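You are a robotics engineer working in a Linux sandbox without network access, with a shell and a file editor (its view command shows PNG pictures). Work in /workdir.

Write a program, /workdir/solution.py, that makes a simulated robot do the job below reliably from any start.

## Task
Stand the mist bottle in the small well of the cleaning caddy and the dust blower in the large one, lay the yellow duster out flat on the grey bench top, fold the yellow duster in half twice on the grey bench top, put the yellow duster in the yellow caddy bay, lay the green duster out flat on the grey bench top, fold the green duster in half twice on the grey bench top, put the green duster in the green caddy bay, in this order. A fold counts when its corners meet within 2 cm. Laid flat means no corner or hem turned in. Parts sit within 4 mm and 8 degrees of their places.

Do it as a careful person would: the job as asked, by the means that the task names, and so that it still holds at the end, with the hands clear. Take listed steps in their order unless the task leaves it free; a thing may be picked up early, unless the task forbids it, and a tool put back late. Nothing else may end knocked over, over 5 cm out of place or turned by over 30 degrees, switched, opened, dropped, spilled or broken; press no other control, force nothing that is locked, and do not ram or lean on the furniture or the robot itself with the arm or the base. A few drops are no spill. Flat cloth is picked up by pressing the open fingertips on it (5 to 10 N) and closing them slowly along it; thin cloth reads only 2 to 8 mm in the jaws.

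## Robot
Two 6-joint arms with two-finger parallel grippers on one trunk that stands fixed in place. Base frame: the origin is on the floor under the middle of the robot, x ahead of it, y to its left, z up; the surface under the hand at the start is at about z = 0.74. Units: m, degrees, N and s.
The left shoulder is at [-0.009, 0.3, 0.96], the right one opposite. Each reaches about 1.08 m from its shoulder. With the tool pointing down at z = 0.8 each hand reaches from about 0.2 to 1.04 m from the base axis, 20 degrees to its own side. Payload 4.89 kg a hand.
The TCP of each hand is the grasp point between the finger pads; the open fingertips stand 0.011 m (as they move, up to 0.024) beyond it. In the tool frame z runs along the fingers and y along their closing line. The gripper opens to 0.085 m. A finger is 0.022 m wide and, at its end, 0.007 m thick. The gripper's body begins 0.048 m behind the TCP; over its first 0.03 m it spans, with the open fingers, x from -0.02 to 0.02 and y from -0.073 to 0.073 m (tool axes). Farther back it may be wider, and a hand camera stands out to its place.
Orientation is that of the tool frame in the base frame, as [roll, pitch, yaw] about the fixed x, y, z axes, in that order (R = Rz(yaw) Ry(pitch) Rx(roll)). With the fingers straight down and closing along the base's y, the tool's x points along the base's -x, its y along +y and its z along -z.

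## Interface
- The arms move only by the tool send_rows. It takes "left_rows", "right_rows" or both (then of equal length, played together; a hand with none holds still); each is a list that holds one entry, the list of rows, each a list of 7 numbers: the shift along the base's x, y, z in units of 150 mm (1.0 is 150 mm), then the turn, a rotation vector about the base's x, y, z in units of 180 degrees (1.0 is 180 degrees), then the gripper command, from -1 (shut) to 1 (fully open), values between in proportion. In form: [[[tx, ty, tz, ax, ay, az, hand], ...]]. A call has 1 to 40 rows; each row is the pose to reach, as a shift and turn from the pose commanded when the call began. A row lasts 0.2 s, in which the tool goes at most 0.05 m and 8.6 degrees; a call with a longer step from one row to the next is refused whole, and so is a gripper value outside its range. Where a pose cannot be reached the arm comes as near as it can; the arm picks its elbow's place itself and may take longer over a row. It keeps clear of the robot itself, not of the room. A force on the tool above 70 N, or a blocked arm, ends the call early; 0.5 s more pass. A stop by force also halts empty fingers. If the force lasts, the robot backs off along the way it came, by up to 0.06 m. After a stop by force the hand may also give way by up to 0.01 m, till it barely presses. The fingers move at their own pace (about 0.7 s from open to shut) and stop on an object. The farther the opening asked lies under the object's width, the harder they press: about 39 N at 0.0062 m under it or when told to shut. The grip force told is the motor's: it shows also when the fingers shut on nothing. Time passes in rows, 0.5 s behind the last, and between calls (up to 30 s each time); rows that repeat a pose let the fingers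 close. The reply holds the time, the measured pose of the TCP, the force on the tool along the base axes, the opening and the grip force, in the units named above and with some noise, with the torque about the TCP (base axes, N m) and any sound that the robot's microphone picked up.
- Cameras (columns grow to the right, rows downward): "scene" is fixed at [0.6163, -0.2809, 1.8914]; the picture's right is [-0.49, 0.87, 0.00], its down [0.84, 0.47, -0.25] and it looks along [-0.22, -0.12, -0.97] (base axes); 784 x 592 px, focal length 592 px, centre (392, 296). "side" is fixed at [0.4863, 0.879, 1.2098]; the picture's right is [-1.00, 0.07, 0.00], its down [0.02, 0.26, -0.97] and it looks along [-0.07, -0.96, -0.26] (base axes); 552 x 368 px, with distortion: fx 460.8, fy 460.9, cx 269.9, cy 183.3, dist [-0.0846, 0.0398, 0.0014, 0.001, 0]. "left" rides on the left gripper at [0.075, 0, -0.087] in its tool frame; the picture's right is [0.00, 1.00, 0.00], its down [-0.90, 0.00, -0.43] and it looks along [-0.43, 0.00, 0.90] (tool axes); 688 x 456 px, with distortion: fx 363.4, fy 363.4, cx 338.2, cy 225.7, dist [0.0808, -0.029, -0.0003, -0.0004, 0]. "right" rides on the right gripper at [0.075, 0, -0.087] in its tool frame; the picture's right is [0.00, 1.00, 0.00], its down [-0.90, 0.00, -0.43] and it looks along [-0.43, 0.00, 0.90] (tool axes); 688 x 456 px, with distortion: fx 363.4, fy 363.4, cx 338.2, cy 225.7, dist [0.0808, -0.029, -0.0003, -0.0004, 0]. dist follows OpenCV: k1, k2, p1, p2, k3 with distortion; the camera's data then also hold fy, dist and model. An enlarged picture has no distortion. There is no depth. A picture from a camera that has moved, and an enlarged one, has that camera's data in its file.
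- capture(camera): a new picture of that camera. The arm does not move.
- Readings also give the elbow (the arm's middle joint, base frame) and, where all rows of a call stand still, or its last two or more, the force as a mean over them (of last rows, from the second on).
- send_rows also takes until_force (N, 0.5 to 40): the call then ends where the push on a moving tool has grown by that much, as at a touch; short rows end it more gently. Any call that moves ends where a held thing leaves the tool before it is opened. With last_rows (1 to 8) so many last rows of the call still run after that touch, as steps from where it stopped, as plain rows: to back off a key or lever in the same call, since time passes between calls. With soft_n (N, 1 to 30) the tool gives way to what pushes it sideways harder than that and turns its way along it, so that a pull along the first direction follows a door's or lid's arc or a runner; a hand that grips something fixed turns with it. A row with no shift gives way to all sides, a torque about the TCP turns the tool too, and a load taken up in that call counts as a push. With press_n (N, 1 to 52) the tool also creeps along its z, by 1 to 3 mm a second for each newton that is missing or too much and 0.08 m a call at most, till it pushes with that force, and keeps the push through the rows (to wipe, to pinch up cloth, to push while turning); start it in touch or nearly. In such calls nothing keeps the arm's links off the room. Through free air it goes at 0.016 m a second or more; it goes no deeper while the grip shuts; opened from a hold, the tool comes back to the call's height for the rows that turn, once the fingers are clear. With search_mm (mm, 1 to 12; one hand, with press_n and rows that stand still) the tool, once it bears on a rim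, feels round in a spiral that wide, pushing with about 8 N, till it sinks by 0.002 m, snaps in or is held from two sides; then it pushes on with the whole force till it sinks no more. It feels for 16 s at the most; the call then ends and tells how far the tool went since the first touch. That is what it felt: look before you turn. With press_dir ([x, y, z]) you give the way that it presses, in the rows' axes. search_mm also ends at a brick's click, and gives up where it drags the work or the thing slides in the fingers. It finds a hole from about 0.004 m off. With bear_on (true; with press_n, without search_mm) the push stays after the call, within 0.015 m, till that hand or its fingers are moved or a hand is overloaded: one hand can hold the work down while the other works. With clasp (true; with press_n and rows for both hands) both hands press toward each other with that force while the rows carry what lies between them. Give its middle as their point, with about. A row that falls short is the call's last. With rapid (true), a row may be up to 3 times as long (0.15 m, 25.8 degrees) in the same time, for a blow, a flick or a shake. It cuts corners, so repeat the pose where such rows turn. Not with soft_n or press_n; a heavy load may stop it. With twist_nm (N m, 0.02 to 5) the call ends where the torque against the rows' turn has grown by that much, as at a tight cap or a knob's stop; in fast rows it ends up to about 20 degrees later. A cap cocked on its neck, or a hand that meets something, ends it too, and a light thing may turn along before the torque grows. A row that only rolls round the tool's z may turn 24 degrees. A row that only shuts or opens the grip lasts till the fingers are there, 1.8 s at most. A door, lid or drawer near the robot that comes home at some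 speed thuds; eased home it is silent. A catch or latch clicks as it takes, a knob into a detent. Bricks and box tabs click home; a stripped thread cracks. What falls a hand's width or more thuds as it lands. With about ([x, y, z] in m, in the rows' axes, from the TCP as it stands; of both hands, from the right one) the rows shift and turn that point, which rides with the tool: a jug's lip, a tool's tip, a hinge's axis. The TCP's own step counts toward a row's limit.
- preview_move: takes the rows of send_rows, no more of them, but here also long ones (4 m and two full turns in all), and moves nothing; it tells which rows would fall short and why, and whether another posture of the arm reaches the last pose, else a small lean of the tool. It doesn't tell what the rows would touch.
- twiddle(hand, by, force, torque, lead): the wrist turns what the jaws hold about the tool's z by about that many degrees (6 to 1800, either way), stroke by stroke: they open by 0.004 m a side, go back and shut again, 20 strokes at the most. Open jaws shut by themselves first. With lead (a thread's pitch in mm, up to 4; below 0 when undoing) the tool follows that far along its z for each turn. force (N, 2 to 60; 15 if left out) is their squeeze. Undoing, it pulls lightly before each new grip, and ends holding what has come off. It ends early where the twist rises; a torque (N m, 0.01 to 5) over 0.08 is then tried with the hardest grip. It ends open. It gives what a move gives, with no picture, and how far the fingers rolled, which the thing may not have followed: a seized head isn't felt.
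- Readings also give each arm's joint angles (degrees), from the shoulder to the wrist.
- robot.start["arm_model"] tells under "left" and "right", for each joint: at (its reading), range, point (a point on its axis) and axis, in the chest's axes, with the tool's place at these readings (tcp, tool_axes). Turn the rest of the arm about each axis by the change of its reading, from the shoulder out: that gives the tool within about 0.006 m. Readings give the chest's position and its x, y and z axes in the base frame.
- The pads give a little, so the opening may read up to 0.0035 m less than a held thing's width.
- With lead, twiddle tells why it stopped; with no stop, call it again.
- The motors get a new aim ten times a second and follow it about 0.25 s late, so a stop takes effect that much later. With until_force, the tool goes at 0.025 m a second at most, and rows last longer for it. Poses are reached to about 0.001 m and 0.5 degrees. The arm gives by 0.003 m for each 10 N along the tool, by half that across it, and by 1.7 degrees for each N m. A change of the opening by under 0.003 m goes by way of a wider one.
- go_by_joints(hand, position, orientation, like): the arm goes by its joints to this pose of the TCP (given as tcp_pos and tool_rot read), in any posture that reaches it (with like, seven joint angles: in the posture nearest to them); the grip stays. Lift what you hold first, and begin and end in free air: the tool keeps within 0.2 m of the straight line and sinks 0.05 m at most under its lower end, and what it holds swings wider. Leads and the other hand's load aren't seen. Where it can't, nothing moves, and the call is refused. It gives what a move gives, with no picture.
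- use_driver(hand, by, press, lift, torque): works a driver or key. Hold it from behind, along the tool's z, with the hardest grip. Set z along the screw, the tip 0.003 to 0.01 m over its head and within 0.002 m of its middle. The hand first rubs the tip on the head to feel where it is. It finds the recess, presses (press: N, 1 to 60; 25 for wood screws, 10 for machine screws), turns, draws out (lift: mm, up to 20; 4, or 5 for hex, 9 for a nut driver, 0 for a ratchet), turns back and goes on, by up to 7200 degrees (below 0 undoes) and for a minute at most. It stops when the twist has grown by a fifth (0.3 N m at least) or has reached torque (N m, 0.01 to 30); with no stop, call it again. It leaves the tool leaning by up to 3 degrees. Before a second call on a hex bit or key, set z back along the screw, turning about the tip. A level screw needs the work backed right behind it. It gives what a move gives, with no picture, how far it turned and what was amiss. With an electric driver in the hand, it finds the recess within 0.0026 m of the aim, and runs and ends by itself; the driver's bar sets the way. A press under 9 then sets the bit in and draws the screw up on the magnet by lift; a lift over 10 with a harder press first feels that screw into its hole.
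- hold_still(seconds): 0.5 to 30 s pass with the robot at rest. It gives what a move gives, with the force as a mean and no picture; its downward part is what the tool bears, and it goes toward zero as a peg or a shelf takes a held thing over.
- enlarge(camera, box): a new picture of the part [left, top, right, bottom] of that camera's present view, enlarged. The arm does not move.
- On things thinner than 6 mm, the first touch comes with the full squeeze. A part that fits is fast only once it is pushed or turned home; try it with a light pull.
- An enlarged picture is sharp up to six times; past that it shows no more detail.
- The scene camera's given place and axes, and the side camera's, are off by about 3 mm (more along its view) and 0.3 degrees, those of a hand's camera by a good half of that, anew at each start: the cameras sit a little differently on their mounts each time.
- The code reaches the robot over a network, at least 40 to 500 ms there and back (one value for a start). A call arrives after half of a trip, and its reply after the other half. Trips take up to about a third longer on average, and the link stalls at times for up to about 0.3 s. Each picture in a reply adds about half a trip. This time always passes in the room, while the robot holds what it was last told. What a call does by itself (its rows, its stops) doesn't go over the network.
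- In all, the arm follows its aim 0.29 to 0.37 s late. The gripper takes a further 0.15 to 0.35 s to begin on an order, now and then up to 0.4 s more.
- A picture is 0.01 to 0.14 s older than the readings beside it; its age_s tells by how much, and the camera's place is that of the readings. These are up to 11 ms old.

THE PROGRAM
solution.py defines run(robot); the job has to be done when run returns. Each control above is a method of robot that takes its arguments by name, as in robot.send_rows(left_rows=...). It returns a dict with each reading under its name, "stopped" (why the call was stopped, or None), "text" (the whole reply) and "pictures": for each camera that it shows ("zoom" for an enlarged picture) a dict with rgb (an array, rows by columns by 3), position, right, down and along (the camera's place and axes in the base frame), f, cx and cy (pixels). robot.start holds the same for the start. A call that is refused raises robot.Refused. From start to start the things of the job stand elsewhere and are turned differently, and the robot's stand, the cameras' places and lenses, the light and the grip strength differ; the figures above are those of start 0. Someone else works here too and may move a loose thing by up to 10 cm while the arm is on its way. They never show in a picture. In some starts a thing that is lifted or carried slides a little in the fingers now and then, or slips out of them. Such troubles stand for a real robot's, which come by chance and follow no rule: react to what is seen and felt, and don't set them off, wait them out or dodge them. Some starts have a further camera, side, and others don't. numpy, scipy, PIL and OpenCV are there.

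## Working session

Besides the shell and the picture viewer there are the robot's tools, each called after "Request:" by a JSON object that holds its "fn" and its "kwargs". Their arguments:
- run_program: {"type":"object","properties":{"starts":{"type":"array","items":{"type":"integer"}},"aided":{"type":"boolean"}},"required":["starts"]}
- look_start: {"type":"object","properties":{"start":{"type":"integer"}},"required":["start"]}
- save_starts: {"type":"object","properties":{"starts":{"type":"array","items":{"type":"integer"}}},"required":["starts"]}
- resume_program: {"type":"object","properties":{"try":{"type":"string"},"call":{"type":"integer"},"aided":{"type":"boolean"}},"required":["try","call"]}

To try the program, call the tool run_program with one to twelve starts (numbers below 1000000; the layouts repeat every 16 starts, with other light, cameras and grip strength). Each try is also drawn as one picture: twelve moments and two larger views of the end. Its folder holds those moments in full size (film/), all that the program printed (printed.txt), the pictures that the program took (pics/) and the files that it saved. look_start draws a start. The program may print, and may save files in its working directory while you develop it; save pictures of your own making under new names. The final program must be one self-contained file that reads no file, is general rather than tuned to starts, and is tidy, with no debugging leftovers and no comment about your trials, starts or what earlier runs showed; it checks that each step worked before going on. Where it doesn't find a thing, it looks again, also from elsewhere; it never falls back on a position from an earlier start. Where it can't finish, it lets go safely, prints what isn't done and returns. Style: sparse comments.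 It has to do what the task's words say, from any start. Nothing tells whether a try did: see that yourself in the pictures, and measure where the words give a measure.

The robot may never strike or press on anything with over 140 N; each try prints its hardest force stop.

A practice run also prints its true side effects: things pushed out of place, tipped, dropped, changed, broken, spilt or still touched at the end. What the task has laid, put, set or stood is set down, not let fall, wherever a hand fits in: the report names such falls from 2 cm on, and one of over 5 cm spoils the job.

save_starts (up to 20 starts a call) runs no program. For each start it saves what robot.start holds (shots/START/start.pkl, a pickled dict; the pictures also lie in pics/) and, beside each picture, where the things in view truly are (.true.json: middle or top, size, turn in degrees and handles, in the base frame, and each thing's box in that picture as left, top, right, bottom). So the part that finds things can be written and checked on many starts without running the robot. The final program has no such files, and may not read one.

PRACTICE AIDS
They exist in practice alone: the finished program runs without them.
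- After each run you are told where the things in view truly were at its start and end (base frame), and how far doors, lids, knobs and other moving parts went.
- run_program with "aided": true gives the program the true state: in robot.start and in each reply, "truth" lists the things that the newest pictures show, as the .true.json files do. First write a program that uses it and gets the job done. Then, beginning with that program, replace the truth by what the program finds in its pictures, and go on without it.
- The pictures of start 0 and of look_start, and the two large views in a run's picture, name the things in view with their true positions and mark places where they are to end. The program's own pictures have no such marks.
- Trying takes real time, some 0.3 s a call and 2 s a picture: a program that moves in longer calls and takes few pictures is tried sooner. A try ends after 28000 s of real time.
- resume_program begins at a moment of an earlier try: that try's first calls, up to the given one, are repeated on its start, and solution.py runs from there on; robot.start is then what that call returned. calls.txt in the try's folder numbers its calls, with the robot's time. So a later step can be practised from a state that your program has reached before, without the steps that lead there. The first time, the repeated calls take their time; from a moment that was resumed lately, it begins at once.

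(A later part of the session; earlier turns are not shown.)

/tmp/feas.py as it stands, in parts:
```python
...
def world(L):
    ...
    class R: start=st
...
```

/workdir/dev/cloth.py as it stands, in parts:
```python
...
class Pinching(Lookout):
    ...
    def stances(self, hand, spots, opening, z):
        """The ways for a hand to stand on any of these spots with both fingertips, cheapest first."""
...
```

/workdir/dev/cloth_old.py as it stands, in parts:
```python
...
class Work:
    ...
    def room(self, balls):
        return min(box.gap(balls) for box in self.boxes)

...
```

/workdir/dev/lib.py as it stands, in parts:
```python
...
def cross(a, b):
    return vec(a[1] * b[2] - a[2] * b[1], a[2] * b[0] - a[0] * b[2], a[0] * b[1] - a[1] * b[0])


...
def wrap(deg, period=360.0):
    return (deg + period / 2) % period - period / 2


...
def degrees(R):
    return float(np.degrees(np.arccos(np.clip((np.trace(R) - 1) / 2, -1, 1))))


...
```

```bash
cd /workdir; sed -n '272,436p' dev/cloth.py
```

```text
            spots = [vec(x, y + s * 0.055 * SIDE[hand], 1.135) for s in (-1, 1)]
            R = reaching(hand, spots[0], down())
            if x < 0.27 or a.expect(hand, (spots[1], R)).project(vec(low[0], y, TOP))[1] > -5:
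                break
        grid = Grid(low, high, 0.0008)
        corners = [vec(x, y + s * (high[1] - y), TOP) for x in (low[0], high[0]) for s in (-0.9, 0.9)]
        self.travel({hand: [(spots[1], R, 1.0)], OTHER[hand]: self.rest(OTHER[hand])}, hold=2)
        first = a.zoom(hand, corners)
        a.move({hand: [(spots[0], R)]}, hold=2)
        second = a.zoom(hand, corners)
        relief = Relief(first, second, grid, colour, tallest, self.walls(colour, first.pos, grid))
        self.n += 1; self.name = f'L{self.n:02d}'; self.last = relief  #D
        pickle.dump((first.data, second.data, grid, colour, self.caddy), open(self.name + '.pkl', 'wb')); save(self.name + '.png', draw(relief))  #D
        if relief.mask.sum() * grid.res ** 2 < 0.003:
            self.astray = True
            raise Mishap('the duster is out of sight')
        v = Duster(relief)
        log('look', self.name, hand, 'area', v.share, 'sides', v.sides, 'top', v.top, 'wavy', v.wavy, 'blunt', v.blunt, 'keen', v.keen.round(), 'gaps', v.strip_gap(), v.stack_gap())  #D
        return v

    def walls(self, colour, eye, grid):
        """Where the walls of a bay show in a raster of the bench."""
        mask = np.zeros(grid.shape, np.uint8)
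        for wall in frame(self.bay(colour), BAY, heading(self.caddy.R[:, 0]), RIM, 0.004):
            points = cuboid(wall, FLOOR)
            cells = grid.cell(points + (points - eye) * points[:, 2:] / (eye[2] - TOP - points[:, 2:]))
            cv2.fillConvexPoly(mask, cv2.convexHull(cells.round().astype(np.int32)), 1)
        return cv2.dilate(mask, disc(2)) > 0

    def watch_caddy(self):
        """Find the caddy anew from right above it."""
        self.travel({'right': [(at(self.caddy.p + vec(-0.04, -0.03, 0), 1.135), down(), 1.0)], 'left': self.rest('left')}, hold=2)
        self.check_caddy([self.a.see('right').balanced()])

    def look(self, colour):
        return self.survey(colour, (self.near - 0.03, self.mid - 0.29), (self.wall + 0.02, self.mid + 0.29))

    def mark(self, v, text, plan=None):  #D
        marks = [('l', v.xy[k], v.xy[k] - v.inward[k] * 0.004, (0, 255, 0)) for k in range(0, v.n, 3) if v.thick[k] < 0.007]  #D
        marks += [('t', v.xy[i], f'{q:.1f}') for i, q in v.corners.items() if q > 0.1]  #D
        marks += [('l', s.middle - s.inner * 0.02, s.middle + s.inner * 0.02, (255, 0, 255) if h == 'left' else (0, 255, 255)) for h, s in (plan or {}).items()]  #D
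        save(self.name + '.png', draw(v.relief, marks + [('T', v.relief.grid.high - vec(0.035, 0.02), text)]))  #D

    def fetch(self, colour, opening, force):
        """Find a duster, take it by an outlying part, away from the other one, and trail it on the strip."""
        self.take_stock()
        place = self.heaps[colour]
        if place is None:
            raise Mishap('the duster is out of sight')
        v = self.survey(colour, place[:2] - 0.17, place[:2] + 0.17, 0.09)
        grid = v.relief.grid
        other = coloured(v.relief.rgb, 'green' if colour == 'yellow' else 'yellow').astype(np.uint8)
        apart = (ndimage.distance_transform_edt(cv2.morphologyEx(other, cv2.MORPH_OPEN, disc(4)) == 0) * grid.res
                 if other.sum() > 500 else np.ones(grid.shape))
        spots = []
        for i, depth in itertools.product(range(0, v.n, 8), (0.03, 0.05)):
            u = v.inward[i]
            p = v.xy[i] + u * depth
            off = 1 - v.relief.covers(p + np.outer(np.linspace(-0.6, 0.6, 9), u * opening)).mean()
            crowded = max(0, 0.08 - v.relief.seen(apart, v.relief.behind(p[None]))[0])
            spots.append(Spot(p, u, 3 * off + 25 * crowded - 8 * norm(p - v.middle) + 0.2 * self.chance.random(), 0))
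        spots.sort(key=lambda spot: spot.cost)
        for _, plan in itertools.chain.from_iterable(self.plans([spots[i:i + 30]], opening, TOP + 0.012) for i in range(0, len(spots), 30)):
            (hand, stance), = plan.items()
            z = TOP + max(0.012, v.relief.at(stance.middle[None])[0] - 0.02)
            if self.route(self.above(plan, opening, z))[0] > 0:
                self.mark(v, 'fetch', plan)  #D
                self.pinch(plan, opening, z, force)
                self.carry({hand: self.held(hand, at(stance.middle, TOP + 0.47), stance.R)}, speed=0.15, hold=2)
                log('lifted', state(self.a, hand))  #D
                self.astray = False
                return self.trail(hand, opening, -SIDE[hand], 0.47)
        raise Mishap('no hold within reach')

    def trail(self, hand, opening, s, height=0.32):
        """Hang what one hand holds and draw it out along the strip, toward the left or (s < 0) the right."""
        a = self.a
        R, here = a.rot(hand), self.tips(hand)
        x = self.near + 0.16
        top = vec(x, self.mid - 0.27 * s, TOP + max(0.37, height - 0.04))
        half = SIDE[hand] * (stretch(hand, a.pos(hand), R)[1] - stretch(hand, a.pos(hand), down())[1]) / 2
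        apex = here + (top - here) * vec(1, 1, 0) * min(0.4, 0.1 / norm((top - here)[:2]))
        log('trail', hand, s)  #D
        self.carry(*[{hand: self.held(hand, q, S)} for q, S in (
            (at(here, max(here[2], TOP + 0.07)), R), (at(apex, TOP + height), down(half)), (top, down()),
            (vec(x, self.mid + 0.07 * s, TOP + 0.05), down()), (vec(x, self.mid + 0.18 * s, FELT + 0.004), down()))])
        if abs(a.rot(hand)[2, 1]) < 0.04:
            self.unpinch({hand: vec(0, -s, 0)}, opening)
        else:
            a.move({hand: [(None, None, jaw(opening))]})

    def abreast(self, plan, centre, d, spin, rest=0):
        """Poses that hold the pinches d apart across the bench, once turned by spin less rest."""
        return {h: self.held(h, centre + way(90 - rest) * SIDE[h] * d / 2, turn(UP, spin - rest) @ s.R) for h, s in plan.items()}

    def lifting(self, plan, opening):
        """The turn, the distance between the pinches and the steps that hang the cloth between both hands."""
        left, right = (at(plan[h].middle + plan[h].inner * opening / 2, FELT) for h in SIDE)
        spin, d, centre = wrap(90 - heading(left - right)), norm(left - right), (left + right) / 2
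        top = vec(self.near + 0.1, self.mid, TOP + 0.33)
        steps = [self.abreast(plan, centre + UP * 0.04, d, spin, spin)]
        steps += [self.abreast(plan, centre + (top - centre) * vec(f, f, min(1, 1.5 * f)), d, spin, spin * (1 - f))
                  for f in (0.25, 0.5, 0.75, 1)]
        return spin, top, steps

    def choose(self, v, opening, widest):
        """The best two-handed hold that the arms can take and lift: (plan, whether it is laid away from the robot)."""
        best = None
        options = [(promise + 0.12 * self.chance.random(), i, j) for promise, i, j in v.pairs(widest)]
        for promise, i, j in sorted(options, reverse=True)[:6]:
            if best and promise < best[0]:
                break
            out, tried = cross(unit(v.xy[j] - v.xy[i]), UP), 0
            for cost, plan in self.plans([v.spots(i, opening), v.spots(j, opening)], opening):
                spin = wrap(90 - heading(plan['left'].middle - plan['right'].middle))
                if abs(spin) > 115 or not all(-150 < 20 + SIDE[h] * (wrap(s.yaw) + spin) < 160 for h, s in plan.items()):
                    continue
                away = (turn(UP, spin) @ out)[0] > 0
                worth = promise - 0.15 * cost - abs(spin) / 1500
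                tried += 1
                if tried > 12:
                    break
                if best and worth < best[0]:
                    continue
                steps = self.lifting(plan, opening)[2]
                if (self.clearance({h: [s[h] for s in steps] for h in SIDE}, steps[0]) > 0
                        and self.route(self.above(plan, opening))[0] > 0):
                    best = worth, plan, away
            log('option', promise, v.xy[i][:2], v.xy[j][:2], tried, best and best[0])  #D
        return best and best[1:]

    def spread(self, plan, away, opening):
        """Hang what both hands hold, draw it taut, swing it out and lay it down with the held side leading."""
        a = self.a
        spin, top, steps = self.lifting(plan, opening)
        self.carry(*steps, speed=0.2)
        if (a.force('right') - a.force('left'))[1] < 4:
            a.move({h: [pose] for h, pose in self.abreast(plan, top, 0.38, spin).items()}, speed=0.025, until_force=2.5)
        d, pull = norm(self.tips('left') - self.tips('right')), (a.force('right') - a.force('left'))[1] / 2
        log('taut', d, 'pull', pull, 'spin', spin, 'away', away, a.width('left'), a.width('right'))  #D
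        self.check(SIDE)
        d -= 0.003 + max(pull, 0) * 0.001
        inner = {h: turn(UP, spin) @ s.inner for h, s in plan.items()}
        foot = 0.022 + opening * max(abs(u[0]) for u in inner.values())
        if away:
            ahead, start, back, end = 1, self.near + 0.23, self.near - 0.01, self.wall - 0.025 - foot
        else:
            ahead, start, back, end = -1, self.near + 0.05, self.wall - 0.06, self.near + 0.012 + foot
        while self.room.gap(np.vstack([body(h, p, R) for h, (p, R, _) in self.abreast(plan, vec(back, self.mid, TOP + 0.28), d, spin).items()])) < 0.01 and back > self.near:
            back -= 0.005
        steps = [self.abreast(plan, vec(x, self.mid, TOP + z), d, spin)
                 for x, z in ((start, 0.31), (back, 0.285), (end - 0.03 * ahead, 0.04), (end + 0.008 * ahead, 0.03), (end, 0.012))]
        level = {h: self.level(h, vec(end, self.mid + SIDE[h] * (d / 2 - 0.006), FELT + 0.003), s.yaw + spin, s.lean) for h, s in plan.items()}
        opened = {h: (p - inner[h] * (opening / 2 + 0.006), R, jaw(opening)) for h, (p, R, _) in level.items()}
        neat = (max(abs(R[2, 1]) for _, R, _ in level.values()) < 0.04
                and self.clearance({h: [level[h], opened[h]] for h in SIDE}, steps[-2]) > 0)
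        self.carry(steps[0], speed=0.15)
        self.carry(*steps[1:4], speed=0.55, rapid=True)
        self.carry(level if neat else steps[4], speed=0.08)
        log('laid', neat, state(a, 'left'), state(a, 'right'))  #D
        if neat:
            self.unpinch(inner, opening, 0.006)
        else:
            a.move({h: [(None, None, jaw(0.025))] for h in SIDE})
        return d
```

```bash
cd /workdir; cat dev/hands.py; cat /tmp/feas.py /tmp/f3.py; cat dev/job.py
```

```text
from sight import *  #D
PARTS = (BOTTLE, BLOWER)
EYE, GAZE = vec(0.075, 0, -0.087), unit(vec(-0.43, 0, 0.9))


class Mishap(Exception):
    pass


def easy(hand, p, R):
    """Whether the arm takes this pose with room to spare, well ahead of the trunk."""
    joints, span, roll = wrist(hand, p, R)
    return 0.25 < span < 0.8 and -150 < roll < 160 and joints[:, 0].min() > 0.17


class Hands:
    """Moves that keep clear of the room and of the other arm."""

    def __init__(self, arms):
        self.a, self.mid = arms, 0.0
        self.room = Room(behind=[block((-0.72, 0), (1, 4), 0, 3)])

    def rest(self, hand):
        return [(vec(0.56, self.mid + 0.44 * SIDE[hand], 1.0), down(), 1.0)]

    def clearance(self, ways, start=None, load=None, without=()):
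        """The least room that is left on these ways; load gives the balls that a hand carries."""
        def gaps(row):
            balls = [np.vstack([body(h, p, R, (g + 1) * 0.0425), placed((load or {}).get(h, np.zeros((0, 4))), p, R)])
                     for h, (p, R, g) in zip(SIDE, row)]
            return np.r_[gap(*balls) - 0.008, [0.82 - stretch(h, p, R)[0] for h, (p, R, _) in zip(SIDE, row)],
                         self.room.gaps(np.vstack(balls), without)]

        now = {h: self.a.pose(h) for h in SIDE}
        poses = self.a.rows({h: ways.get(h, []) for h in SIDE}, 0.25, start or now)
        tight = 0 if start else np.minimum(0, gaps(now.values()) - 0.003)
        self.why = lambda: min(((g.min(), int(g.argmin()), row[0][0], row[1][0]) for row in zip(*poses.values()) for g in [gaps(row) - tight]), key=lambda x: x[0])  #D
        return min(((gaps(row) - tight).min() for row in zip(*poses.values())), default=1.0)

    def route(self, goals, start=None):
        """The clearance and the waypoints of a way to each hand's goals: up first, then round the other arm."""
        best = None
        for aside, height in ((0, 0.84), (0.1, 0.86), (0, 0.95), (0.2, 0.95)):
            ways = {}
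            for h, points in goals.items():
                (here, R, _), (q, S, g) = start[h] if start else self.a.pose(h), points[0]
                p, step = at(here, max(here[2], height)), vec(0, aside * SIDE[h], 0)
                q = at(q, max(q[2], height)) + step
                roll, half = stretch(h, q, S)[1] - stretch(h, p, R)[1], (p + step + q) / 2
                ways[h] = [(p, reaching(h, p, R, 0.812)) if p[2] > here[2] + 0.005 else (),
                           (p + step, reaching(h, p + step, R, 0.812)) if aside and p[2] < 0.99 else (),
                           (half, reaching(h, half, R @ turn(UP, -SIDE[h] * roll / 2), 0.812), g) if abs(roll) > 140 else (),
                           (q, reaching(h, q, S, 0.812), g), *(points if norm(q - points[0][0]) > 0.001 else [(), *points[1:]])]
            clear = self.clearance(ways, start)
            if not best or clear > best[0] + 0.002:
                best = clear, ways
            if clear > 0:
                break
        return best

    def travel(self, goals, **options):
        clear, ways = self.route(goals)
        if clear < 0: self.clearance(ways); log('TIGHT', self.why())  #D
        stopped = self.a.move(ways, **options)
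        short = max(norm(self.a.pos(h) - points[-1][0]) for h, points in goals.items())
        if stopped or short > 0.012:
            raise Mishap(stopped or 'out of reach')


class Lookout(Hands):
    """Finds the things on the bench and keeps the model of the room up to date."""

    def __init__(self, arms):
        super().__init__(arms)
        self.caddy = self.near = self.wall = None
        self.guesses, self.heaps, self.stocktakes = {part: [] for part in PARTS}, {}, 0
        self.chance = np.random.default_rng(0)

    def overview(self):
        """Four pictures of the bench from high up, each time from somewhat elsewhere."""
        shift, pictures = (0, 0.07, -0.07)[self.stocktakes % 3], []
        self.stocktakes += 1
        for ys in ((0.33, -0.3), (0.03, -0.58)):
            self.travel({h: [(vec(0.345 + abs(shift) / 3, y + shift, 1.2), down(), 1.0)] for h, y in zip(SIDE, ys)}, hold=2)
            pictures += [self.a.see(h).balanced() for h in SIDE]
        return pictures

    def take_stock(self):
        pictures = self.overview()
        self.place_caddy(*find_caddy(pictures))
        if not self.wall:
            self.place_walls(*find_walls(pictures))
        self.place_tub(pictures)
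        response, basket = find_basket(pictures)
        if response > 0.35:
            yaw = heading(basket.R[:, 0])
            self.room['basket'] = [block(basket.p, np.add(BASKET, 0.02), yaw, BASKET_TOP + 0.005),
                                   block(basket.p, np.subtract(BASKET, 0.06), yaw, BASKET_TOP + 0.035)]
            self.room['beyond'] = [block((self.wall + 0.16, basket.p[1] + 0.64), (1, 1), 0, 3)]
            self.mid = min(0.0, basket.p[1] - 0.329)
        for part in PARTS:
            self.place_part(part, [pose for _, pose in part.search(pictures)[:2]])
        self.heaps = {colour: find_heap(pictures, colour, basket.p if response > 0.35 else None) for colour in BAYS}
        log('stock', 'wall', self.wall, 'basket', response, basket.p, 'mid', self.mid, self.heaps, {p.name: [(g.p, g.R[:, 2]) for g in v] for p, v in self.guesses.items()})  #D

    def place_caddy(self, quality, pose):
        log('caddy', quality, pose.p, heading(pose.R[:, 0]))  #D
        if quality < 0.4:
            raise Mishap('the caddy is out of sight')
        self.caddy, yaw = pose, heading(pose.R[:, 0])
        self.near = max((pose.p + pose.R @ vec(BAY[0], y, 0))[0] for y in (-0.135, 0.135)) + 0.001
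        self.room['caddy'] = [wall for colour in BAYS for wall in frame(self.bay(colour), BAY, yaw, RIM, 0.004)]
        self.room['caddy'] += [block(pose.p + pose.R @ at(PLATE, 0), 2 * np.array(PLATE[2:4]), yaw, PLATE[6])]
        self.room['caddy'] += [block(self.well(part), (0, 0), 0, RIM, part.radius + 0.005) for part in PARTS]

    def place_walls(self, response, ahead, right):
        if response < 0.3:
            raise Mishap('the wall is out of sight')
        self.wall = ahead
        self.room['walls'] = [block((ahead + 0.5, 0), (1, 4), 0, 3), block((0, right - 0.5), (4, 1), 0, 3)]

    def place_tub(self, pictures):
        response, tub = find_tub(pictures)
        log('tub', response, tub.p, heading(tub.R[:, 0]))  #D
        if response > 0.3:
            self.room['tub'] = frame(tub.p, np.add(TUB, 0.004), heading(tub.R[:, 0]), TUB_TOP, 0.019)

    def place_part(self, part, poses):
        self.guesses[part] = poses
        self.room[part.name] = part.blocks(poses[0]) if poses else []

    def bay(self, colour):
        return at(self.caddy.p + self.caddy.R @ BAYS[colour], FLOOR)

    def well(self, part):
        return at(self.caddy.p + self.caddy.R @ part.well, FLOOR)

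    def check_caddy(self, pictures):
        """Find the caddy anew, and shift each picture's camera so that they all agree on its place."""
        found = CADDY.fit(pictures, self.caddy, (0.003, 0.003, 0, 0, 0, 0.015))
        self.place_caddy(*(found if found[0] > 0.5 else max(found, find_caddy(pictures), key=lambda x: x[0])))
        for picture in pictures if len(pictures) > 1 else ():
            _, seen = CADDY.fit([picture], self.caddy, (0.002, 0.002, 0.002, 0, 0, 0.008))
            R = self.caddy.R @ seen.R.T
            log('  register', _, (seen.p - self.caddy.p) * 1000, heading(R[:, 0]))  #D
            picture.pos, picture.axes = self.caddy.p + R @ (picture.pos - seen.p), picture.axes @ R.T

    def views(self, hand, target, other):
        """(cost, two poses) from which a hand sees a point from two sides, past the balls of the other arm."""
        found = []
        for yaw, pitch in itertools.product(range(-180, 180, 15), (32, 48)):
            R = down(yaw, pitch - 25.5)
            eye = target - R @ GAZE * 0.3
            p = eye - R @ EYE
            if easy(hand, p, R):
                balls = body(hand, p, R, 0.085)
                line = np.c_[np.linspace(eye, target - R @ GAZE * 0.06, 13), np.full(13, 0.01)]
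                if self.room.gap(balls) > 0.02 and gap(balls, other) > 0.035:
                    hidden = gap(line, other) < 0 or self.room.gap(line) < 0
                    found.append((hidden + (48 - pitch) / 60 + 0.2 * self.chance.random(), yaw, stretch(hand, p, R)[1], (p, R, 1.0)))
        pairs = [(a[0] + b[0] + abs(abs(wrap(a[1] - b[1])) - 80) / 50 + degrees(a[3][1] @ self.a.rot(hand).T) / 300, a[3], b[3])
                 for a, b in itertools.permutations(found, 2) if abs(a[2] - b[2]) < 140 and abs(wrap(a[1] - b[1])) > 40]
        return sorted(pairs, key=lambda pair: pair[0])

    def inspect(self, target, holder=None):
        """Two close pictures of a point; a hand that holds something stays where it is."""
        options = []
        for hand in SIDE.keys() - {holder}:
            p, R, _ = self.a.pose(holder) if holder else self.rest(OTHER[hand])[0]
            options += [(*pair, hand) for pair in self.views(hand, target, body(OTHER[hand], p, R, 0.05))[:16]]
        for _, first, second, hand in sorted(options, key=lambda option: option[0]):
            goals = {h: [first] if h == hand else self.rest(h) for h in SIDE if h != holder}
            there = {h: goals[h][0] if h in goals else self.a.pose(h) for h in SIDE}
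            if self.route({hand: [second]}, there)[0] > 0 and self.route(goals)[0] > 0:
                self.travel(goals, hold=2)
                pictures = [self.a.see(hand).balanced()]
                self.travel({hand: [second]}, hold=2)
                log('inspect', hand, _, first[0], second[0])  #D
                return pictures + [self.a.see(hand).balanced()]
        raise Mishap('no view within reach')
import sys,os,pickle,glob,json; sys.path.insert(0,'/workdir/dev'); os.chdir('/tmp')
from job import *
import dbg,hands,cloth,sight
for m in (hands,cloth,sight): m.log=lambda *a:0
def world(L):
    st=pickle.load(open(f'/workdir/shots/{L}/start.pkl','rb'))
    class R: start=st
    w=Job(Arms(R)); S=[Picture(d).balanced() for d in pickle.load(open(f'/workdir/dev/data/O{L}.pkl','rb'))]
    f=f'/tmp/w{L}.pkl'
    if os.path.exists(f): w.__dict__.update(pickle.load(open(f,'rb')))
    else:
        w.overview=lambda:S; w.take_stock(); del w.overview
        for part in PARTS: w.place_part(part,[Pose(w.well(part),np.eye(3))])
        pickle.dump({k:getattr(w,k) for k in('room','caddy','near','wall','mid')},open(f,'wb'))
    w.a.now=dict(st)
    for h in SIDE: w.a.now[h+'_tcp_pos']=w.rest(h)[0][0]; w.a.now[h+'_tool_rot']=[180,0,180]
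    return w
if __name__=='__main__':
  for L in (0,3,5):
    w=world(L); print('layout',L,round(w.near,3),round(w.wall,3),round(w.mid,3),w.caddy.p.round(3))
    for ang in (180,165,150,135,120,-165,-150,-135,-120,0,-30,30):
        u=way(ang); half=0.145*abs(u[1])+0.0725*abs(u[0]); c=vec(w.near+0.02+half,w.mid,0)
        spine,hems=c+u*0.06,c-u*0.052; across=cross(u,UP)
        for name,sl in (('slant',(0.13,0.01)),):
            spots=[[Spot(p,across,0,0,s)] for p,s in ((spine,-u*sl[0]),(hems,u*sl[1]))]
            got=list(itertools.islice(w.plans(spots,0.045),2))
            print(' ',ang,name,[(round(k,2),{h:(round(wrap(s.yaw)),s.lean,'S' if norm(s.middle-spine)<1e-6 else 'H') for h,s in p.items()},round(gap(*[s.balls for s in p.values()]),3)) for k,p in got])
from feas import *
import time
class V:
    def __init__(s,q): s.quad=q
    def facing(s,d): return Duster.facing(s,d)
    def halfway(s,k,inset):
        a,b=s.quad[k%4],s.quad[(k+1)%4]; return (a+b)/2+cross(UP,unit(b-a))*inset
def rect(c,a,b,ang): return np.array([c+turn(UP,ang)@vec(x*a/2,y*b/2,0) for x,y in((1,1),(-1,1),(-1,-1),(1,-1))])
class Stop(Exception): pass
for L in map(int,sys.argv[1].split(',')):
    w=world(L); w.mark=lambda *a:0; w.pinch=lambda *a,**k:0
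    def lay(plan,course):
        P['show']=1; print('  ',{h:(round(wrap(s.yaw)),s.lean) for h,s in plan.items()},'tilt',course.keywords['tilt'],end=' '); st=course(plan); P['show']=0
    w.lay=lay
    print(L,w.near)
    for name,q in [('1',rect(vec(w.near+0.17+dx,w.mid+dy,0),.29,.29,ang)) for dx,dy,ang in((0,0,0),(0.02,0.03,-12),(0.02,-0.03,12))]+[('2',rect(vec(w.near+0.05+dx,w.mid,0)+way(ang)*0.0735,.147,.29,ang)) for dx,ang in((0,10),(0.02,4),(-0.01,16))]:
        t=time.time()
        try: (w.first_fold if name=='1' else w.second_fold)(V(q))
        except Mishap as e: print('   ',name,e)
from seat import *  #D
from cloth import *  #D


class Job(Seating, Laundry):
    def steps(self):
        """What is to be done, in order; each step tells whether it worked."""
        for part in PARTS:
            yield f'standing the {part.name} in its well', functools.partial(self.seat, part)
        for colour in BAYS:
            yield f'laying out, folding and stowing the {colour} duster', functools.partial(self.launder, colour)
        for part in PARTS:
            yield f'the last check of the {part.name}', functools.partial(self.seat, part)

    def withdraw(self):
        self.let_go()
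        self.a.move(self.route({h: self.rest(h) for h in SIDE})[1])


@guarded  #D
def run(robot):
    job = Job(Arms(robot))
    steps = list(job.steps())
    try:
        while steps:
            log('STEP', steps[0][0].split()[-2 if 'duster' in steps[0][0] else -1 if 'last' in steps[0][0] else 3])  #D
            if not steps[0][1]():
                break
            steps.pop(0)
    finally:
        job.withdraw()
        log('END', len(steps))  #D
        for name, _ in steps:
            print('Not done:', name)
```

```bash
cd /workdir; cat dev/lib.py
```

```text
import functools
import itertools
from collections import namedtuple

import numpy as np
import cv2
from scipy import ndimage
from scipy.optimize import minimize
from scipy.spatial.transform import Rotation as Rot

TOP = 0.74
FELT = TOP + 0.0025
SIDE = {'left': 1.0, 'right': -1.0}
OTHER = {'left': 'right', 'right': 'left'}
UP = np.array([0.0, 0.0, 1.0])
XY = np.array([1.0, 1.0, 0.0])
SHUT = -1.0
SHOULDER = np.array([0.06, -0.42, 0.96])


def vec(*a):
    return np.array(a, float)


def at(p, z):
    return vec(p[0], p[1], z)


def norm(v):
    return float(np.linalg.norm(v))


def unit(v):
    return np.asarray(v, float) / max(norm(v), 1e-9)


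def cross(a, b):
    return vec(a[1] * b[2] - a[2] * b[1], a[2] * b[0] - a[0] * b[2], a[0] * b[1] - a[1] * b[0])


def heading(d):
    return float(np.degrees(np.arctan2(d[1], d[0])))


def way(deg):
    return vec(np.cos(np.radians(deg)), np.sin(np.radians(deg)), 0)


def wrap(deg, period=360.0):
    return (deg + period / 2) % period - period / 2


def turn(axis, deg):
    return cv2.Rodrigues(unit(axis) * np.radians(deg))[0]


def degrees(R):
    return float(np.degrees(np.arccos(np.clip((np.trace(R) - 1) / 2, -1, 1))))


def ramp(x, zero, one):
    return np.clip((x - zero) / (one - zero), 0, 1)


def righting(axis):
    """The shortest turn that stands this axis upright."""
    return turn(cross(axis, UP) + vec(1e-9, 0, 0), np.degrees(np.arccos(np.clip(axis[2], -1, 1))))


def down(yaw=0.0, lean=0.0, toward=None):
    """Tool pointing down, its fingertips leaning toward a heading (by default away from its camera)."""
    R = turn(UP, yaw) @ np.diag([-1.0, 1.0, -1.0])
    return turn(way((yaw if toward is None else toward) - 90), lean) @ R


def jaw(opening):
    return float(np.clip(opening / 0.0425 - 1, -1, 1))


def tip(opening):
    """How far the fingertips stand beyond the TCP."""
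    return 0.024 - 0.057 * (1 - np.sqrt(1 - (opening / 0.114 - 0.105) ** 2))


def wrist(hand, p, R):
    """The wrist's three joints from the tool back, the distance from the shoulder, and the last joint's angle."""
    m = vec(1, -SIDE[hand], 1)
    z, x = R[:, 2] * m, R[:, 0] * m
    c = (p - 0.242 * R[:, 2]) * m - SHOULDER
    pan = np.arctan2(c[1], c[0]) - np.arcsin(min(1, 0.134 / np.hypot(c[0], c[1])))
    across = vec(-np.sin(pan), np.cos(pan), 0)
    w = unit(cross(z, across))
    joints = np.array([c, c - 0.1 * w, c - 0.1 * w - 0.134 * across])
    return (joints + SHOULDER) * m, norm(joints[2]), np.degrees(np.arctan2(cross(-w, x) @ z, -w @ x))


def stretch(hand, p, R):
    return wrist(hand, p, R)[1:]


def placed(balls, p, R):
    return np.c_[p + balls[:, :3] @ R.T, balls[:, 3]]


def gripper(p, R, opening=0.0):
    """Balls (x, y, z, radius) that stand for a gripper with its camera."""
    w, end = opening / 2, tip(opening)
    finger = [(-0.005, w + 0.004, end - 0.006, 0.008), (0.005, w + 0.004, end - 0.006, 0.008), (0, w + 0.004, end - 0.018, 0.012),
              (0, w + 0.008, end - 0.038, 0.015), (0, 0.017 + 0.85 * w, -0.045, 0.018), (0, 0.049 + 0.2 * w, -0.073, 0.017)]
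    rest = [(0, 0, -0.07, 0.028), (0.08, 0, -0.1, 0.028), (-0.043, 0, -0.093, 0.026)]
    rest += [(0, 0, z, 0.045) for z in (-0.105, -0.14, -0.18, -0.22, -0.26)]
    return placed(np.array(finger + [(x, -y, z, r) for x, y, z, r in finger] + rest), p, R)


def body(hand, p, R, opening=0.0):
    """Balls that stand for a gripper and its arm."""
    joints, span, _ = wrist(hand, p, R)
    shoulder = SHOULDER * vec(1, -SIDE[hand], 1)
    u = unit(joints[2] - shoulder)
    bend = np.sqrt(max(0.0, 0.409 ** 2 - (span / 2) ** 2))
    chain = [*joints, (joints[2] + shoulder) / 2 + bend * unit(UP - u[2] * u)]
    links = np.vstack([np.linspace(a, b, n, endpoint=False) for a, b, n in zip(chain, chain[1:], (2, 3, 7))])
    aside = 1.45 * (joints[1] - joints[2])
    upper = np.linspace(chain[3] + aside, shoulder + aside, 4)[:3]
    links = np.vstack([links, joints[1] + 0.2 * (joints[1] - joints[0]), chain[3], chain[3] + aside / 2, upper])
    return np.vstack([gripper(p, R, opening), np.c_[links, np.full(len(links), 0.058)]])


def gap(a, b):
    return float((np.linalg.norm(a[:, None, :3] - b[None, :, :3], axis=2) - a[:, None, 3] - b[None, :, 3]).min())


def block(middle, size, yaw, top, rounding=0.0):
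    return [middle[0], middle[1], size[0] / 2, size[1] / 2, *way(yaw)[:2], top, rounding]


def frame(middle, size, yaw, top, thick):
    """The four walls of an open box."""
    return [block(at(middle, 0) + way(yaw + 90 * k) * (size[k % 2] - thick) / 2, (thick, size[1 - k % 2]), yaw + 90 * k, top)
            for k in range(4)]


def outside(a, b):
    """The signed distance from a corner, given those from its two faces."""
    return np.hypot(np.maximum(a, 0), np.maximum(b, 0)) + np.minimum(np.maximum(a, b), 0)


class Room(dict):
    """Named lists of upright blocks that the arms keep clear of."""

    def gaps(self, balls, without=()):
        x, y, long, wide, c, s, top, rounding = np.array([b for k, v in self.items() if k not in without for b in v]).T
        dx, dy = balls[:, :1] - x, balls[:, 1:2] - y
        level = outside(np.abs(dx * c + dy * s) - long, np.abs(dy * c - dx * s) - wide) - rounding
        return outside(level, balls[:, 2:3] - top).min(1) - balls[:, 3]

    def gap(self, balls):
        return float(self.gaps(balls).min())


def outward(hand, p):
    return heading(p[:2] - vec(0.06, 0.42 * SIDE[hand]))


def reaching(hand, p, R, limit=0.8):
    """R, leaned away from the shoulder as far as it takes to reach p."""
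    axis = way(outward(hand, p) - 90)
    for lean in range(0, 62, 2):
        S = turn(axis, lean) @ R
        if stretch(hand, p, S)[0] < limit:
            break
    return S


def touching(p, R, opening, z=FELT):
    """The TCP's place when the fingertips stand on height z round p."""
    return at(p, z + 0.011 * abs(R[2, 0])) - R[:, 2] * tip(opening)


class Picture:
    def __init__(self, data):
        self.data = data
        self.rgb = data['rgb']
        self.pos = np.array(data['position'], float)
        self.axes = np.array([data['right'], data['down'], data['along']], float)
        self.f = vec(data['f'], data.get('fy', data['f']))
        self.centre = vec(data['cx'], data['cy'])
        self.dist = np.array(data.get('dist', np.zeros(5)), float)
        self.K = np.array([[self.f[0], 0, self.centre[0]], [0, self.f[1], self.centre[1]], [0, 0, 1]])

    def project(self, points):
        q = (np.asarray(points) - self.pos) @ self.axes.T
        n = np.clip(q[..., :2] / np.maximum(q[..., 2:], 1e-3), -1.4, 1.4)
        if self.dist.any():
            k1, k2, p1, p2, _ = self.dist
            x, y = n[..., 0], n[..., 1]
            r2 = x * x + y * y
            k = 1 + k1 * r2 + k2 * r2 * r2
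            n = np.stack([x * k + 2 * p1 * x * y + p2 * (r2 + 2 * x * x),
                          y * k + p1 * (r2 + 2 * y * y) + 2 * p2 * x * y], -1)
        return n * self.f + self.centre

    def ray(self, uv):
        uv = np.asarray(uv, float)
        n = cv2.undistortPoints(uv.reshape(-1, 1, 2), self.K, self.dist).reshape(-1, 2)
        return (np.c_[n, np.ones(len(n))] @ self.axes).reshape(uv.shape[:-1] + (3,))

    def onto(self, uv, z):
        d = self.ray(uv)
        return self.pos + d * ((z - self.pos[2]) / d[..., 2])[..., None]

    def warp(self, rays, size):
        """The picture seen along rays @ (column, row, 1); black where it does not reach."""
        H = np.linalg.inv(self.axes @ rays)
        maps = cv2.initUndistortRectifyMap(self.K, self.dist, H, np.eye(3), size, cv2.CV_32FC1)
        x, y, z = (a * np.arange(size[0]) + b * np.arange(size[1])[:, None] + c for a, b, c in self.axes @ rays)
        return cv2.remap(self.rgb, *maps, cv2.INTER_LINEAR) * (np.maximum(np.abs(x), np.abs(y)) < 1.3 * z)[..., None]

    def flat(self, grid, z):
        """The picture laid on a level raster at height z."""
        return self.warp(np.c_[(0, -grid.res, 0), (-grid.res, 0, 0), at(grid.high, z) - self.pos], grid.shape[::-1])

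    def balanced(self):
        """The picture with its light greys made neutral and of one brightness."""
        pixels = self.rgb[::4, ::4].reshape(-1, 3).astype(np.float32)
        grey = pixels[np.ptp(pixels, axis=1) < 0.27 * pixels.max(1)]
        light = grey[grey.sum(1) >= np.percentile(grey.sum(1), 70)] if len(grey) else pixels + 1
        return Picture({**self.data, 'rgb': np.clip(self.rgb * (170 / np.median(light, 0)), 0, 255).astype(np.uint8)})

    def toward(self, point, half, n):
        """An n by n picture, from the same place, of what lies within half of the point."""
        along = unit(point - self.pos)
        right = unit(cross(self.axes[1], along))
        view = Picture(dict(rgb=None, position=self.pos, right=right, down=cross(along, right), along=along,
                            f=n / 2 * norm(point - self.pos) / half, cx=n / 2, cy=n / 2))
        view.rgb = self.warp(view.axes.T @ np.array([[1, 0, -n / 2], [0, 1, -n / 2], [0, 0, view.f[0]]]), (n, n))
        return view


class Grid:
    """A level raster seen from above: rows run toward -x, columns toward -y."""

    def __init__(self, low, high, res):
        self.res, self.high = res, vec(high[0], high[1])
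        self.shape = tuple(np.ceil((self.high - np.asarray(low)[:2]) / res).astype(int))

    def points(self, z):
        r, c = np.indices(self.shape, np.float32)
        return np.stack([self.high[0] - r * self.res, self.high[1] - c * self.res, np.full_like(r, z)], -1)

    def cell(self, p):
        """Column and row."""
        return ((self.high - np.asarray(p)[..., :2]) / self.res)[..., ::-1]

    def place(self, cell):
        return self.high - np.asarray(cell, float)[..., ::-1] * self.res


def blur(image, sigma):
    return cv2.GaussianBlur(image, (0, 0), sigma)


def disc(radius):
    return cv2.getStructuringElement(cv2.MORPH_ELLIPSE, (2 * int(radius) + 1,) * 2)


def largest(mask):
    n, labels, stats, _ = cv2.connectedComponentsWithStats(mask.astype(np.uint8))
    return labels == 1 + np.argmax(stats[1:, 4]) if n > 1 else mask.astype(bool)


HUES = {'yellow': (15, 34, 120), 'green': (46, 82, 70), 'blue': (99, 116, 85), 'red': (170, 10, 110)}


def coloured(rgb, colour):
    low, high, least = HUES[colour]
    h, s, v = cv2.split(cv2.cvtColor(rgb, cv2.COLOR_RGB2HSV))
    return ((h.astype(int) - low) % 180 <= (high - low) % 180) & (s > least) & (v > 20)


def shade(rgb):
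    return np.log(cv2.cvtColor(rgb, cv2.COLOR_RGB2GRAY).astype(np.float32) + 4)


def grain(rgb):
    """The fine texture along the rows, at an even contrast."""
    g = blur(shade(rgb), 0.7)
    g -= cv2.GaussianBlur(g, (21, 1), 2.5)
    return g / (np.sqrt(blur(g * g, 2.5)) + 0.002)


class Relief:
    """A duster's outline and heights over the bench, from two pictures taken side by side."""

    def __init__(self, a, b, grid, colour, tallest, hidden):
        self.grid = grid
        first, second = a.flat(grid, TOP), b.flat(grid, TOP)
        tinted = coloured(first, colour) & ~hidden
        self.patches = cv2.morphologyEx(tinted.astype(np.uint8), cv2.MORPH_OPEN, disc(0.004 / grid.res)) > 0
        seen = tinted & (cv2.dilate(largest(self.patches).astype(np.uint8), disc(0.004 / grid.res)) > 0)
        A, B = grain(first), grain(second)
        base, above = a.pos[1] - b.pos[1], a.pos[2] - TOP
        shifts = np.arange(-3, abs(base) * tallest / (above - tallest) / grid.res + 1).astype(int)
        power = blur(A * A, 4), blur(B * B, 4)
        score = []
        for s in shifts * int(np.sign(base)):
            score.append(blur(A * np.roll(B, s, 1), 4) / np.sqrt(power[0] * np.roll(power[1], s, 1) + 1e-6))
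        score = np.array(score)
        k = np.clip(score.argmax(0), 1, len(shifts) - 2)
        lo, mid, hi = (np.take_along_axis(score, (k + i)[None], 0)[0] for i in (-1, 0, 1))
        shift = (shifts[k] + np.clip((lo - hi) / np.minimum(2 * (lo + hi - 2 * mid), -1e-6), -1, 1)) * grid.res
        height = cv2.medianBlur((above * shift / (abs(base) + shift)).astype(np.float32), 5)
        sure = (cv2.erode(seen.astype(np.uint8), np.ones((11, 1))) > 0) & (mid > 0.4)
        if sure.any():
            height = height[tuple(ndimage.distance_transform_edt(~sure, return_distances=False, return_indices=True))]
            height += 0.003 - np.clip(np.percentile(height[sure], 1), -0.005, 0.003)
        self.rgb, self.mask, self.height, self.sure = first, seen, height, sure
        grey = shade(first)
        self.lines = (blur(grey, 4) - blur(grey, 1.5)) * cv2.erode(seen.astype(np.uint8), disc(6))
        self.eye = a.pos

    def seen(self, image, points):
        cell = self.grid.cell(points)
        return ndimage.map_coordinates(image, [cell[..., 1], cell[..., 0]], order=1, mode='nearest')

    def behind(self, points):
        """Where the cloth above these points of the bench shows in the raster."""
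        shown = points
        for _ in range(3):
            height = self.seen(self.height, shown)[..., None]
            shown = points + (points - self.eye) * XY * height / (self.eye[2] - TOP - height)
        return shown

    def at(self, points):
        return self.seen(self.height, self.behind(points))

    def covers(self, points):
        return self.seen(self.mask.astype(np.float32), self.behind(points))


class Outline:
    """A relief's rim in steps of 2 mm, anticlockwise from above, with its bends and how thick it is."""
    STEP = 0.002

    def __init__(self, relief):
        self.relief = relief
        res = relief.grid.res
        rim = max(cv2.findContours(relief.mask.astype(np.uint8), cv2.RETR_EXTERNAL, cv2.CHAIN_APPROX_NONE)[0], key=len)
        rim = ndimage.gaussian_filter1d(rim[:, 0].astype(float), 1.5, axis=0, mode='wrap')
        s = np.r_[0, np.cumsum(np.linalg.norm(np.roll(rim, -1, 0) - rim, axis=1))] * res
        t = np.arange(0, s[-1], self.STEP)
        self.cells = np.stack([np.interp(t, s, np.r_[rim[:, k], rim[0, k]]) for k in (0, 1)], 1)
        flat = np.c_[relief.grid.place(self.cells), np.full(len(t), TOP)]
        self.n = len(t)
        along = np.roll(flat, -4, 0) - np.roll(flat, 4, 0)
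        self.inward = np.cross(UP, along / np.linalg.norm(along, axis=1, keepdims=True))
        depths = np.arange(0.003, 0.031, 0.002)
        self.profile = relief.seen(relief.height, flat[:, None] + self.inward[:, None] * depths[:, None])
        edge = ndimage.median_filter(self.profile[:, 0], 11, mode='wrap')
        self.xy = (flat + (relief.eye - flat) * (edge / (relief.eye[2] - TOP))[:, None]) * XY
        self.thick = ndimage.median_filter(self.profile[:, :6].max(1), 5, mode='wrap')
        self.bend = self.turning(self.xy, 8)
        self.keenness = np.min([self.turning(flat, k) for k in (3, 7, 12)], axis=0)

    @staticmethod
    def turning(xy, k):
        a, b = xy - np.roll(xy, k, 0), np.roll(xy, -k, 0) - xy
        return np.degrees(np.arctan2(np.cross(a, b)[:, 2], (a * b).sum(1)))

    def peaks(self, least=45):
        return np.flatnonzero((self.bend > least) & (self.bend == ndimage.maximum_filter1d(self.bend, 15, mode='wrap')))

    def part(self, i, n, sense=1):
        return (i + sense * np.arange(n)) % self.n


class Arms:
    def __init__(self, robot):
        self.robot, self.now = robot, robot.start
        self.grip = {h: SHUT if self.now[h + '_finger_force'] > 5 else jaw(self.width(h)) for h in SIDE}
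        shown = robot.start['pictures']
        self.mount = {h: (Picture(shown[h]), self.pos(h), self.rot(h)) for h in SIDE if h in shown}

    def pos(self, hand):
        return np.array(self.now[hand + '_tcp_pos'])

    def rot(self, hand):
        return Rot.from_euler('xyz', self.now[hand + '_tool_rot'], degrees=True).as_matrix()

    def width(self, hand):
        return self.now[hand + '_grip_width']

    def force(self, hand):
        return np.array(self.now.get(hand + '_mean force', self.now[hand + '_force']))

    def note(self, reply):
        if 'left_tcp_pos' in reply:
            self.now = reply
        return reply

    def play(self, poses, **options):
        """Send one row for each (place, orientation, grip) of each hand; tell why it stopped, if it did."""
        base = {h: (self.pos(h), self.rot(h)) for h in poses}
        for i in range(0, len(next(iter(poses.values()))), 40):
            rows = {}
            for h, all_poses in poses.items():
                part, (p0, R0) = all_poses[i:i + 40], base[h]
                rows[h + '_rows'] = [[[*map(float, (p - p0) / 0.15),
                                       *map(float, Rot.from_matrix(R @ R0.T).as_rotvec() / np.pi), float(g)]
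                                      for p, R, g in part]]
                base[h], self.grip[h] = part[-1][:2], part[-1][2]
            try:
                stopped = self.note(self.robot.send_rows(**rows, **options))['stopped']
            except self.robot.Refused as refusal:
                stopped = str(refusal)
                print('REFUSED', stopped)  #D
            if stopped:
                return stopped
        return None

    def pose(self, hand):
        return self.pos(hand), self.rot(hand), self.grip[hand]

    def rows(self, ways, speed=0.23, start=None):
        """Row by row through each hand's waypoints (place, orientation, grip); None or no entry keeps a value."""
        now = {h: start[h] if start else self.pose(h) for h in ways}
        poses = {h: [] for h in ways}
        for k in range(max(map(len, ways.values()))):
            if not any(k < len(points) and points[k] for points in ways.values()):
                continue
            goal, spin, n = {}, {}, 1
            for h, points in ways.items():
                asked = (*points[k], None, None, None)[:3] if k < len(points) else (None,) * 3
                goal[h] = tuple(old if new is None else new for new, old in zip(asked, now[h]))
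                spin[h] = Rot.from_matrix(goal[h][1] @ now[h][1].T).as_rotvec()
                n = max(n, norm(goal[h][0] - now[h][0]) / (0.2 * speed), np.degrees(norm(spin[h])) / 8)
            for h in ways:
                (p, R, g), (q, _, e) = now[h], goal[h]
                for f in np.linspace(0, 1, int(np.ceil(n)) + 1)[1:]:
                    poses[h].append((p + f * (q - p), cv2.Rodrigues(f * spin[h])[0] @ R, g + f * (e - g)))
            now = goal
        return poses

    def move(self, ways, speed=0.23, hold=0, **options):
        return self.play({h: rows + rows[-1:] * hold for h, rows in self.rows(ways, speed).items()}, **options)

    def see(self, camera):
        picture = Picture(self.note(self.robot.capture(camera=camera))['pictures'][camera])
        if camera in SIDE:
            self.mount[camera] = picture, self.pos(camera), self.rot(camera)
        return picture

    def expect(self, hand, pose=None):
        """The hand's camera as it now stands, or would at a pose, without taking a picture."""
        if hand not in self.mount:
            self.see(hand)
        old, p, R = self.mount[hand]
        q, S = (pose or self.pose(hand))[:2]
        view = Picture(old.data)
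        view.pos, view.axes = q + S @ R.T @ (old.pos - p), old.axes @ R @ S.T
        return view

    def zoom(self, hand, points):
        """An enlarged picture that holds these points."""
        view = self.expect(hand)
        size = vec(*view.rgb.shape[1::-1])
        uv = np.clip(view.project(points), 0, size)
        half = size * np.clip(max(np.ptp(uv, axis=0) / size), 1 / 6, 1) / 2
        middle = np.clip((uv.min(0) + uv.max(0)) / 2, half, size - half)
        box = [int(round(x)) for x in (*(middle - half), *(middle + half))]
        return Picture(self.note(self.robot.enlarge(camera=hand, box=box))['pictures']['zoom'])
```

```bash
cd /tmp; cat > f6.py <<'E'
from feas import *
for L in (0,3,2,6):
    w=world(L); print('layout',L,round(w.near,3),round(w.wall,3),round(w.mid,3),w.caddy.p.round(3), [ (k,np.round(v[0][:2],3)) for k,v in w.room.items() if k in('mist bottle','dust blower','basket')])
    for ang in (10,20,30,40):
      for dy in (0,-0.03):
        u=way(ang); x=w.near+0.012+0.145*abs(u[1]); spine=vec(x,w.mid+dy,0); hem=spine+u*0.145; across=cross(UP,u)
        out=[]
        for h,p in (('left',hem-u*0.01),('right',spine+u*0.016)):
            st=w.stances(h,[Spot(p,across,0,0)],0.042,FELT)
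            # outward lean: angle of tool axis toward the other end
            sg=1 if h=='left' else -1
            d={}
            for s in st: d.setdefault(round(wrap(s.yaw)),[]).append(round(np.degrees(np.arcsin(-s.R[:,2]@u*sg))))
            out.append((h,{k:(min(v),max(v)) for k,v in d.items()}))
        print('  ',ang,dy,round(x,3),out)
E
python3 f6.py
```

```text
layout 0 0.681 1.032 0.0 [ 0.486 -0.157  0.74 ] [('basket', array([0.508, 0.33 ])), ('mist bottle', array([ 0.336, -0.056])), ('dust blower', array([ 0.426, -0.056]))]
   10 0 0.718 [('left', {10: (-40, 4), -170: (-40, 4)}), ('right', {10: (-24, 36), -170: (-4, 36)})]
   10 -0.03 0.718 [('left', {10: (-40, 4), -170: (-40, 4)}), ('right', {10: (-28, 40)})]
   20 0 0.742 [('left', {20: (-40, 4), -160: (-40, 4)}), ('right', {20: (-20, 40)})]
   20 -0.03 0.742 [('left', {20: (-40, 0), -160: (-40, 0)}), ('right', {20: (-20, 40)})]
   30 0 0.765 [('left', {30: (-40, 4), -150: (-40, 4)}), ('right', {30: (-12, 40)})]
   30 -0.03 0.765 [('left', {30: (-40, 0), -150: (-40, 0)}), ('right', {30: (-16, 36)})]
   40 0 0.786 [('left', {40: (-40, 8), -140: (-40, 8)}), ('right', {40: (-12, 40), -140: (-12, 40)})]
   40 -0.03 0.786 [('left', {40: (-40, 4), -140: (-40, 4)}), ('right', {40: (-12, 36), -140: (-12, 40)})]
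layout 3 0.682 1.04 -0.049 [ 0.487 -0.206  0.74 ] [('basket', array([0.51, 0.28])), ('mist bottle', array([ 0.337, -0.104])), ('dust blower', array([ 0.427, -0.105]))]
   10 0 0.719 [('left', {10: (-40, 0), -170: (-40, 0)}), ('right', {10: (-28, 36)})]
   10 -0.03 0.719 [('left', {10: (-40, -4), -170: (-40, -4)}), ('right', {10: (-32, 40)})]
   20 0 0.744 [('left', {20: (-40, -4), -160: (-40, -4)}), ('right', {20: (-24, 40)})]
   20 -0.03 0.744 [('left', {20: (-40, -8), -160: (-40, -8)}), ('right', {20: (-24, 40)})]
   30 0 0.767 [('left', {30: (-40, -4), -150: (-40, -4)}), ('right', {30: (-20, 40), -150: (8, 32)})]
   30 -0.03 0.767 [('left', {30: (-40, -8), -150: (-40, -8)}), ('right', {30: (-20, 36), -150: (-16, 40)})]
   40 0 0.787 [('left', {40: (-40, -4), -140: (-40, -4)}), ('right', {40: (-16, 40), -140: (-16, 40)})]
   40 -0.03 0.787 [('left', {40: (-40, -8), -140: (-40, -8)}), ('right', {40: (-20, 36), -140: (-20, 40)})]
layout 2 0.632 0.99 0.0 [ 0.436 -0.106  0.74 ] [('basket', array([0.456, 0.38 ])), ('mist bottle', array([ 0.286, -0.005])), ('dust blower', array([ 0.376, -0.005]))]
   10 0 0.669 [('left', {10: (-40, 16), -170: (-40, 16)}), ('right', {10: (-32, 40), -170: (-16, 40)})]
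   10 -0.03 0.669 [('left', {10: (-40, 12), -170: (-40, 12)}), ('right', {10: (-36, 36), -170: (8, 36)})]
   20 0 0.693 [('left', {20: (-40, 16), -160: (-40, 16)}), ('right', {20: (-28, 36)})]
   20 -0.03 0.693 [('left', {20: (-40, 12), -160: (-40, 12)}), ('right', {20: (-32, 40)})]
   30 0 0.716 [('left', {30: (-40, 20), -150: (-40, 20)}), ('right', {30: (-24, 36)})]
   30 -0.03 0.716 [('left', {30: (-40, 16), -150: (-40, 16)}), ('right', {30: (-24, 40)})]
   40 0 0.737 [('left', {40: (-40, 24), -140: (-40, 24)}), ('right', {40: (-20, 36), -140: (-20, 40)})]
   40 -0.03 0.737 [('left', {40: (-40, 20), -140: (-40, 20)}), ('right', {40: (-24, 36), -140: (-24, 40)})]
layout 6 0.631 0.992 0.0 [ 0.436 -0.007  0.74 ] [('basket', array([0.458, 0.48 ])), ('mist bottle', array([0.286, 0.094])), ('dust blower', array([0.376, 0.094]))]
   10 0 0.668 [('left', {10: (-40, 16), -170: (-40, 16)}), ('right', {10: (-32, 40), -170: (-16, 40)})]
   10 -0.03 0.668 [('left', {10: (-40, 12), -170: (-40, 12)}), ('right', {10: (-36, 40), -170: (8, 36)})]
   20 0 0.692 [('left', {20: (-40, 16), -160: (-40, 16)}), ('right', {20: (-28, 40)})]
   20 -0.03 0.692 [('left', {20: (-40, 12), -160: (-40, 12)}), ('right', {20: (-32, 40)})]
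   30 0 0.715 [('left', {30: (-40, 20), -150: (-40, 20)}), ('right', {30: (-24, 40)})]
   30 -0.03 0.715 [('left', {30: (-40, 16), -150: (-40, 16)}), ('right', {30: (-24, 40)})]
   40 0 0.736 [('left', {40: (-40, 24), -140: (-40, 24)}), ('right', {40: (-20, 36), -140: (-20, 40)})]
   40 -0.03 0.736 [('left', {40: (-40, 20), -140: (-40, 20)}), ('right', {40: (-24, 36), -140: (-24, 40)})]
```

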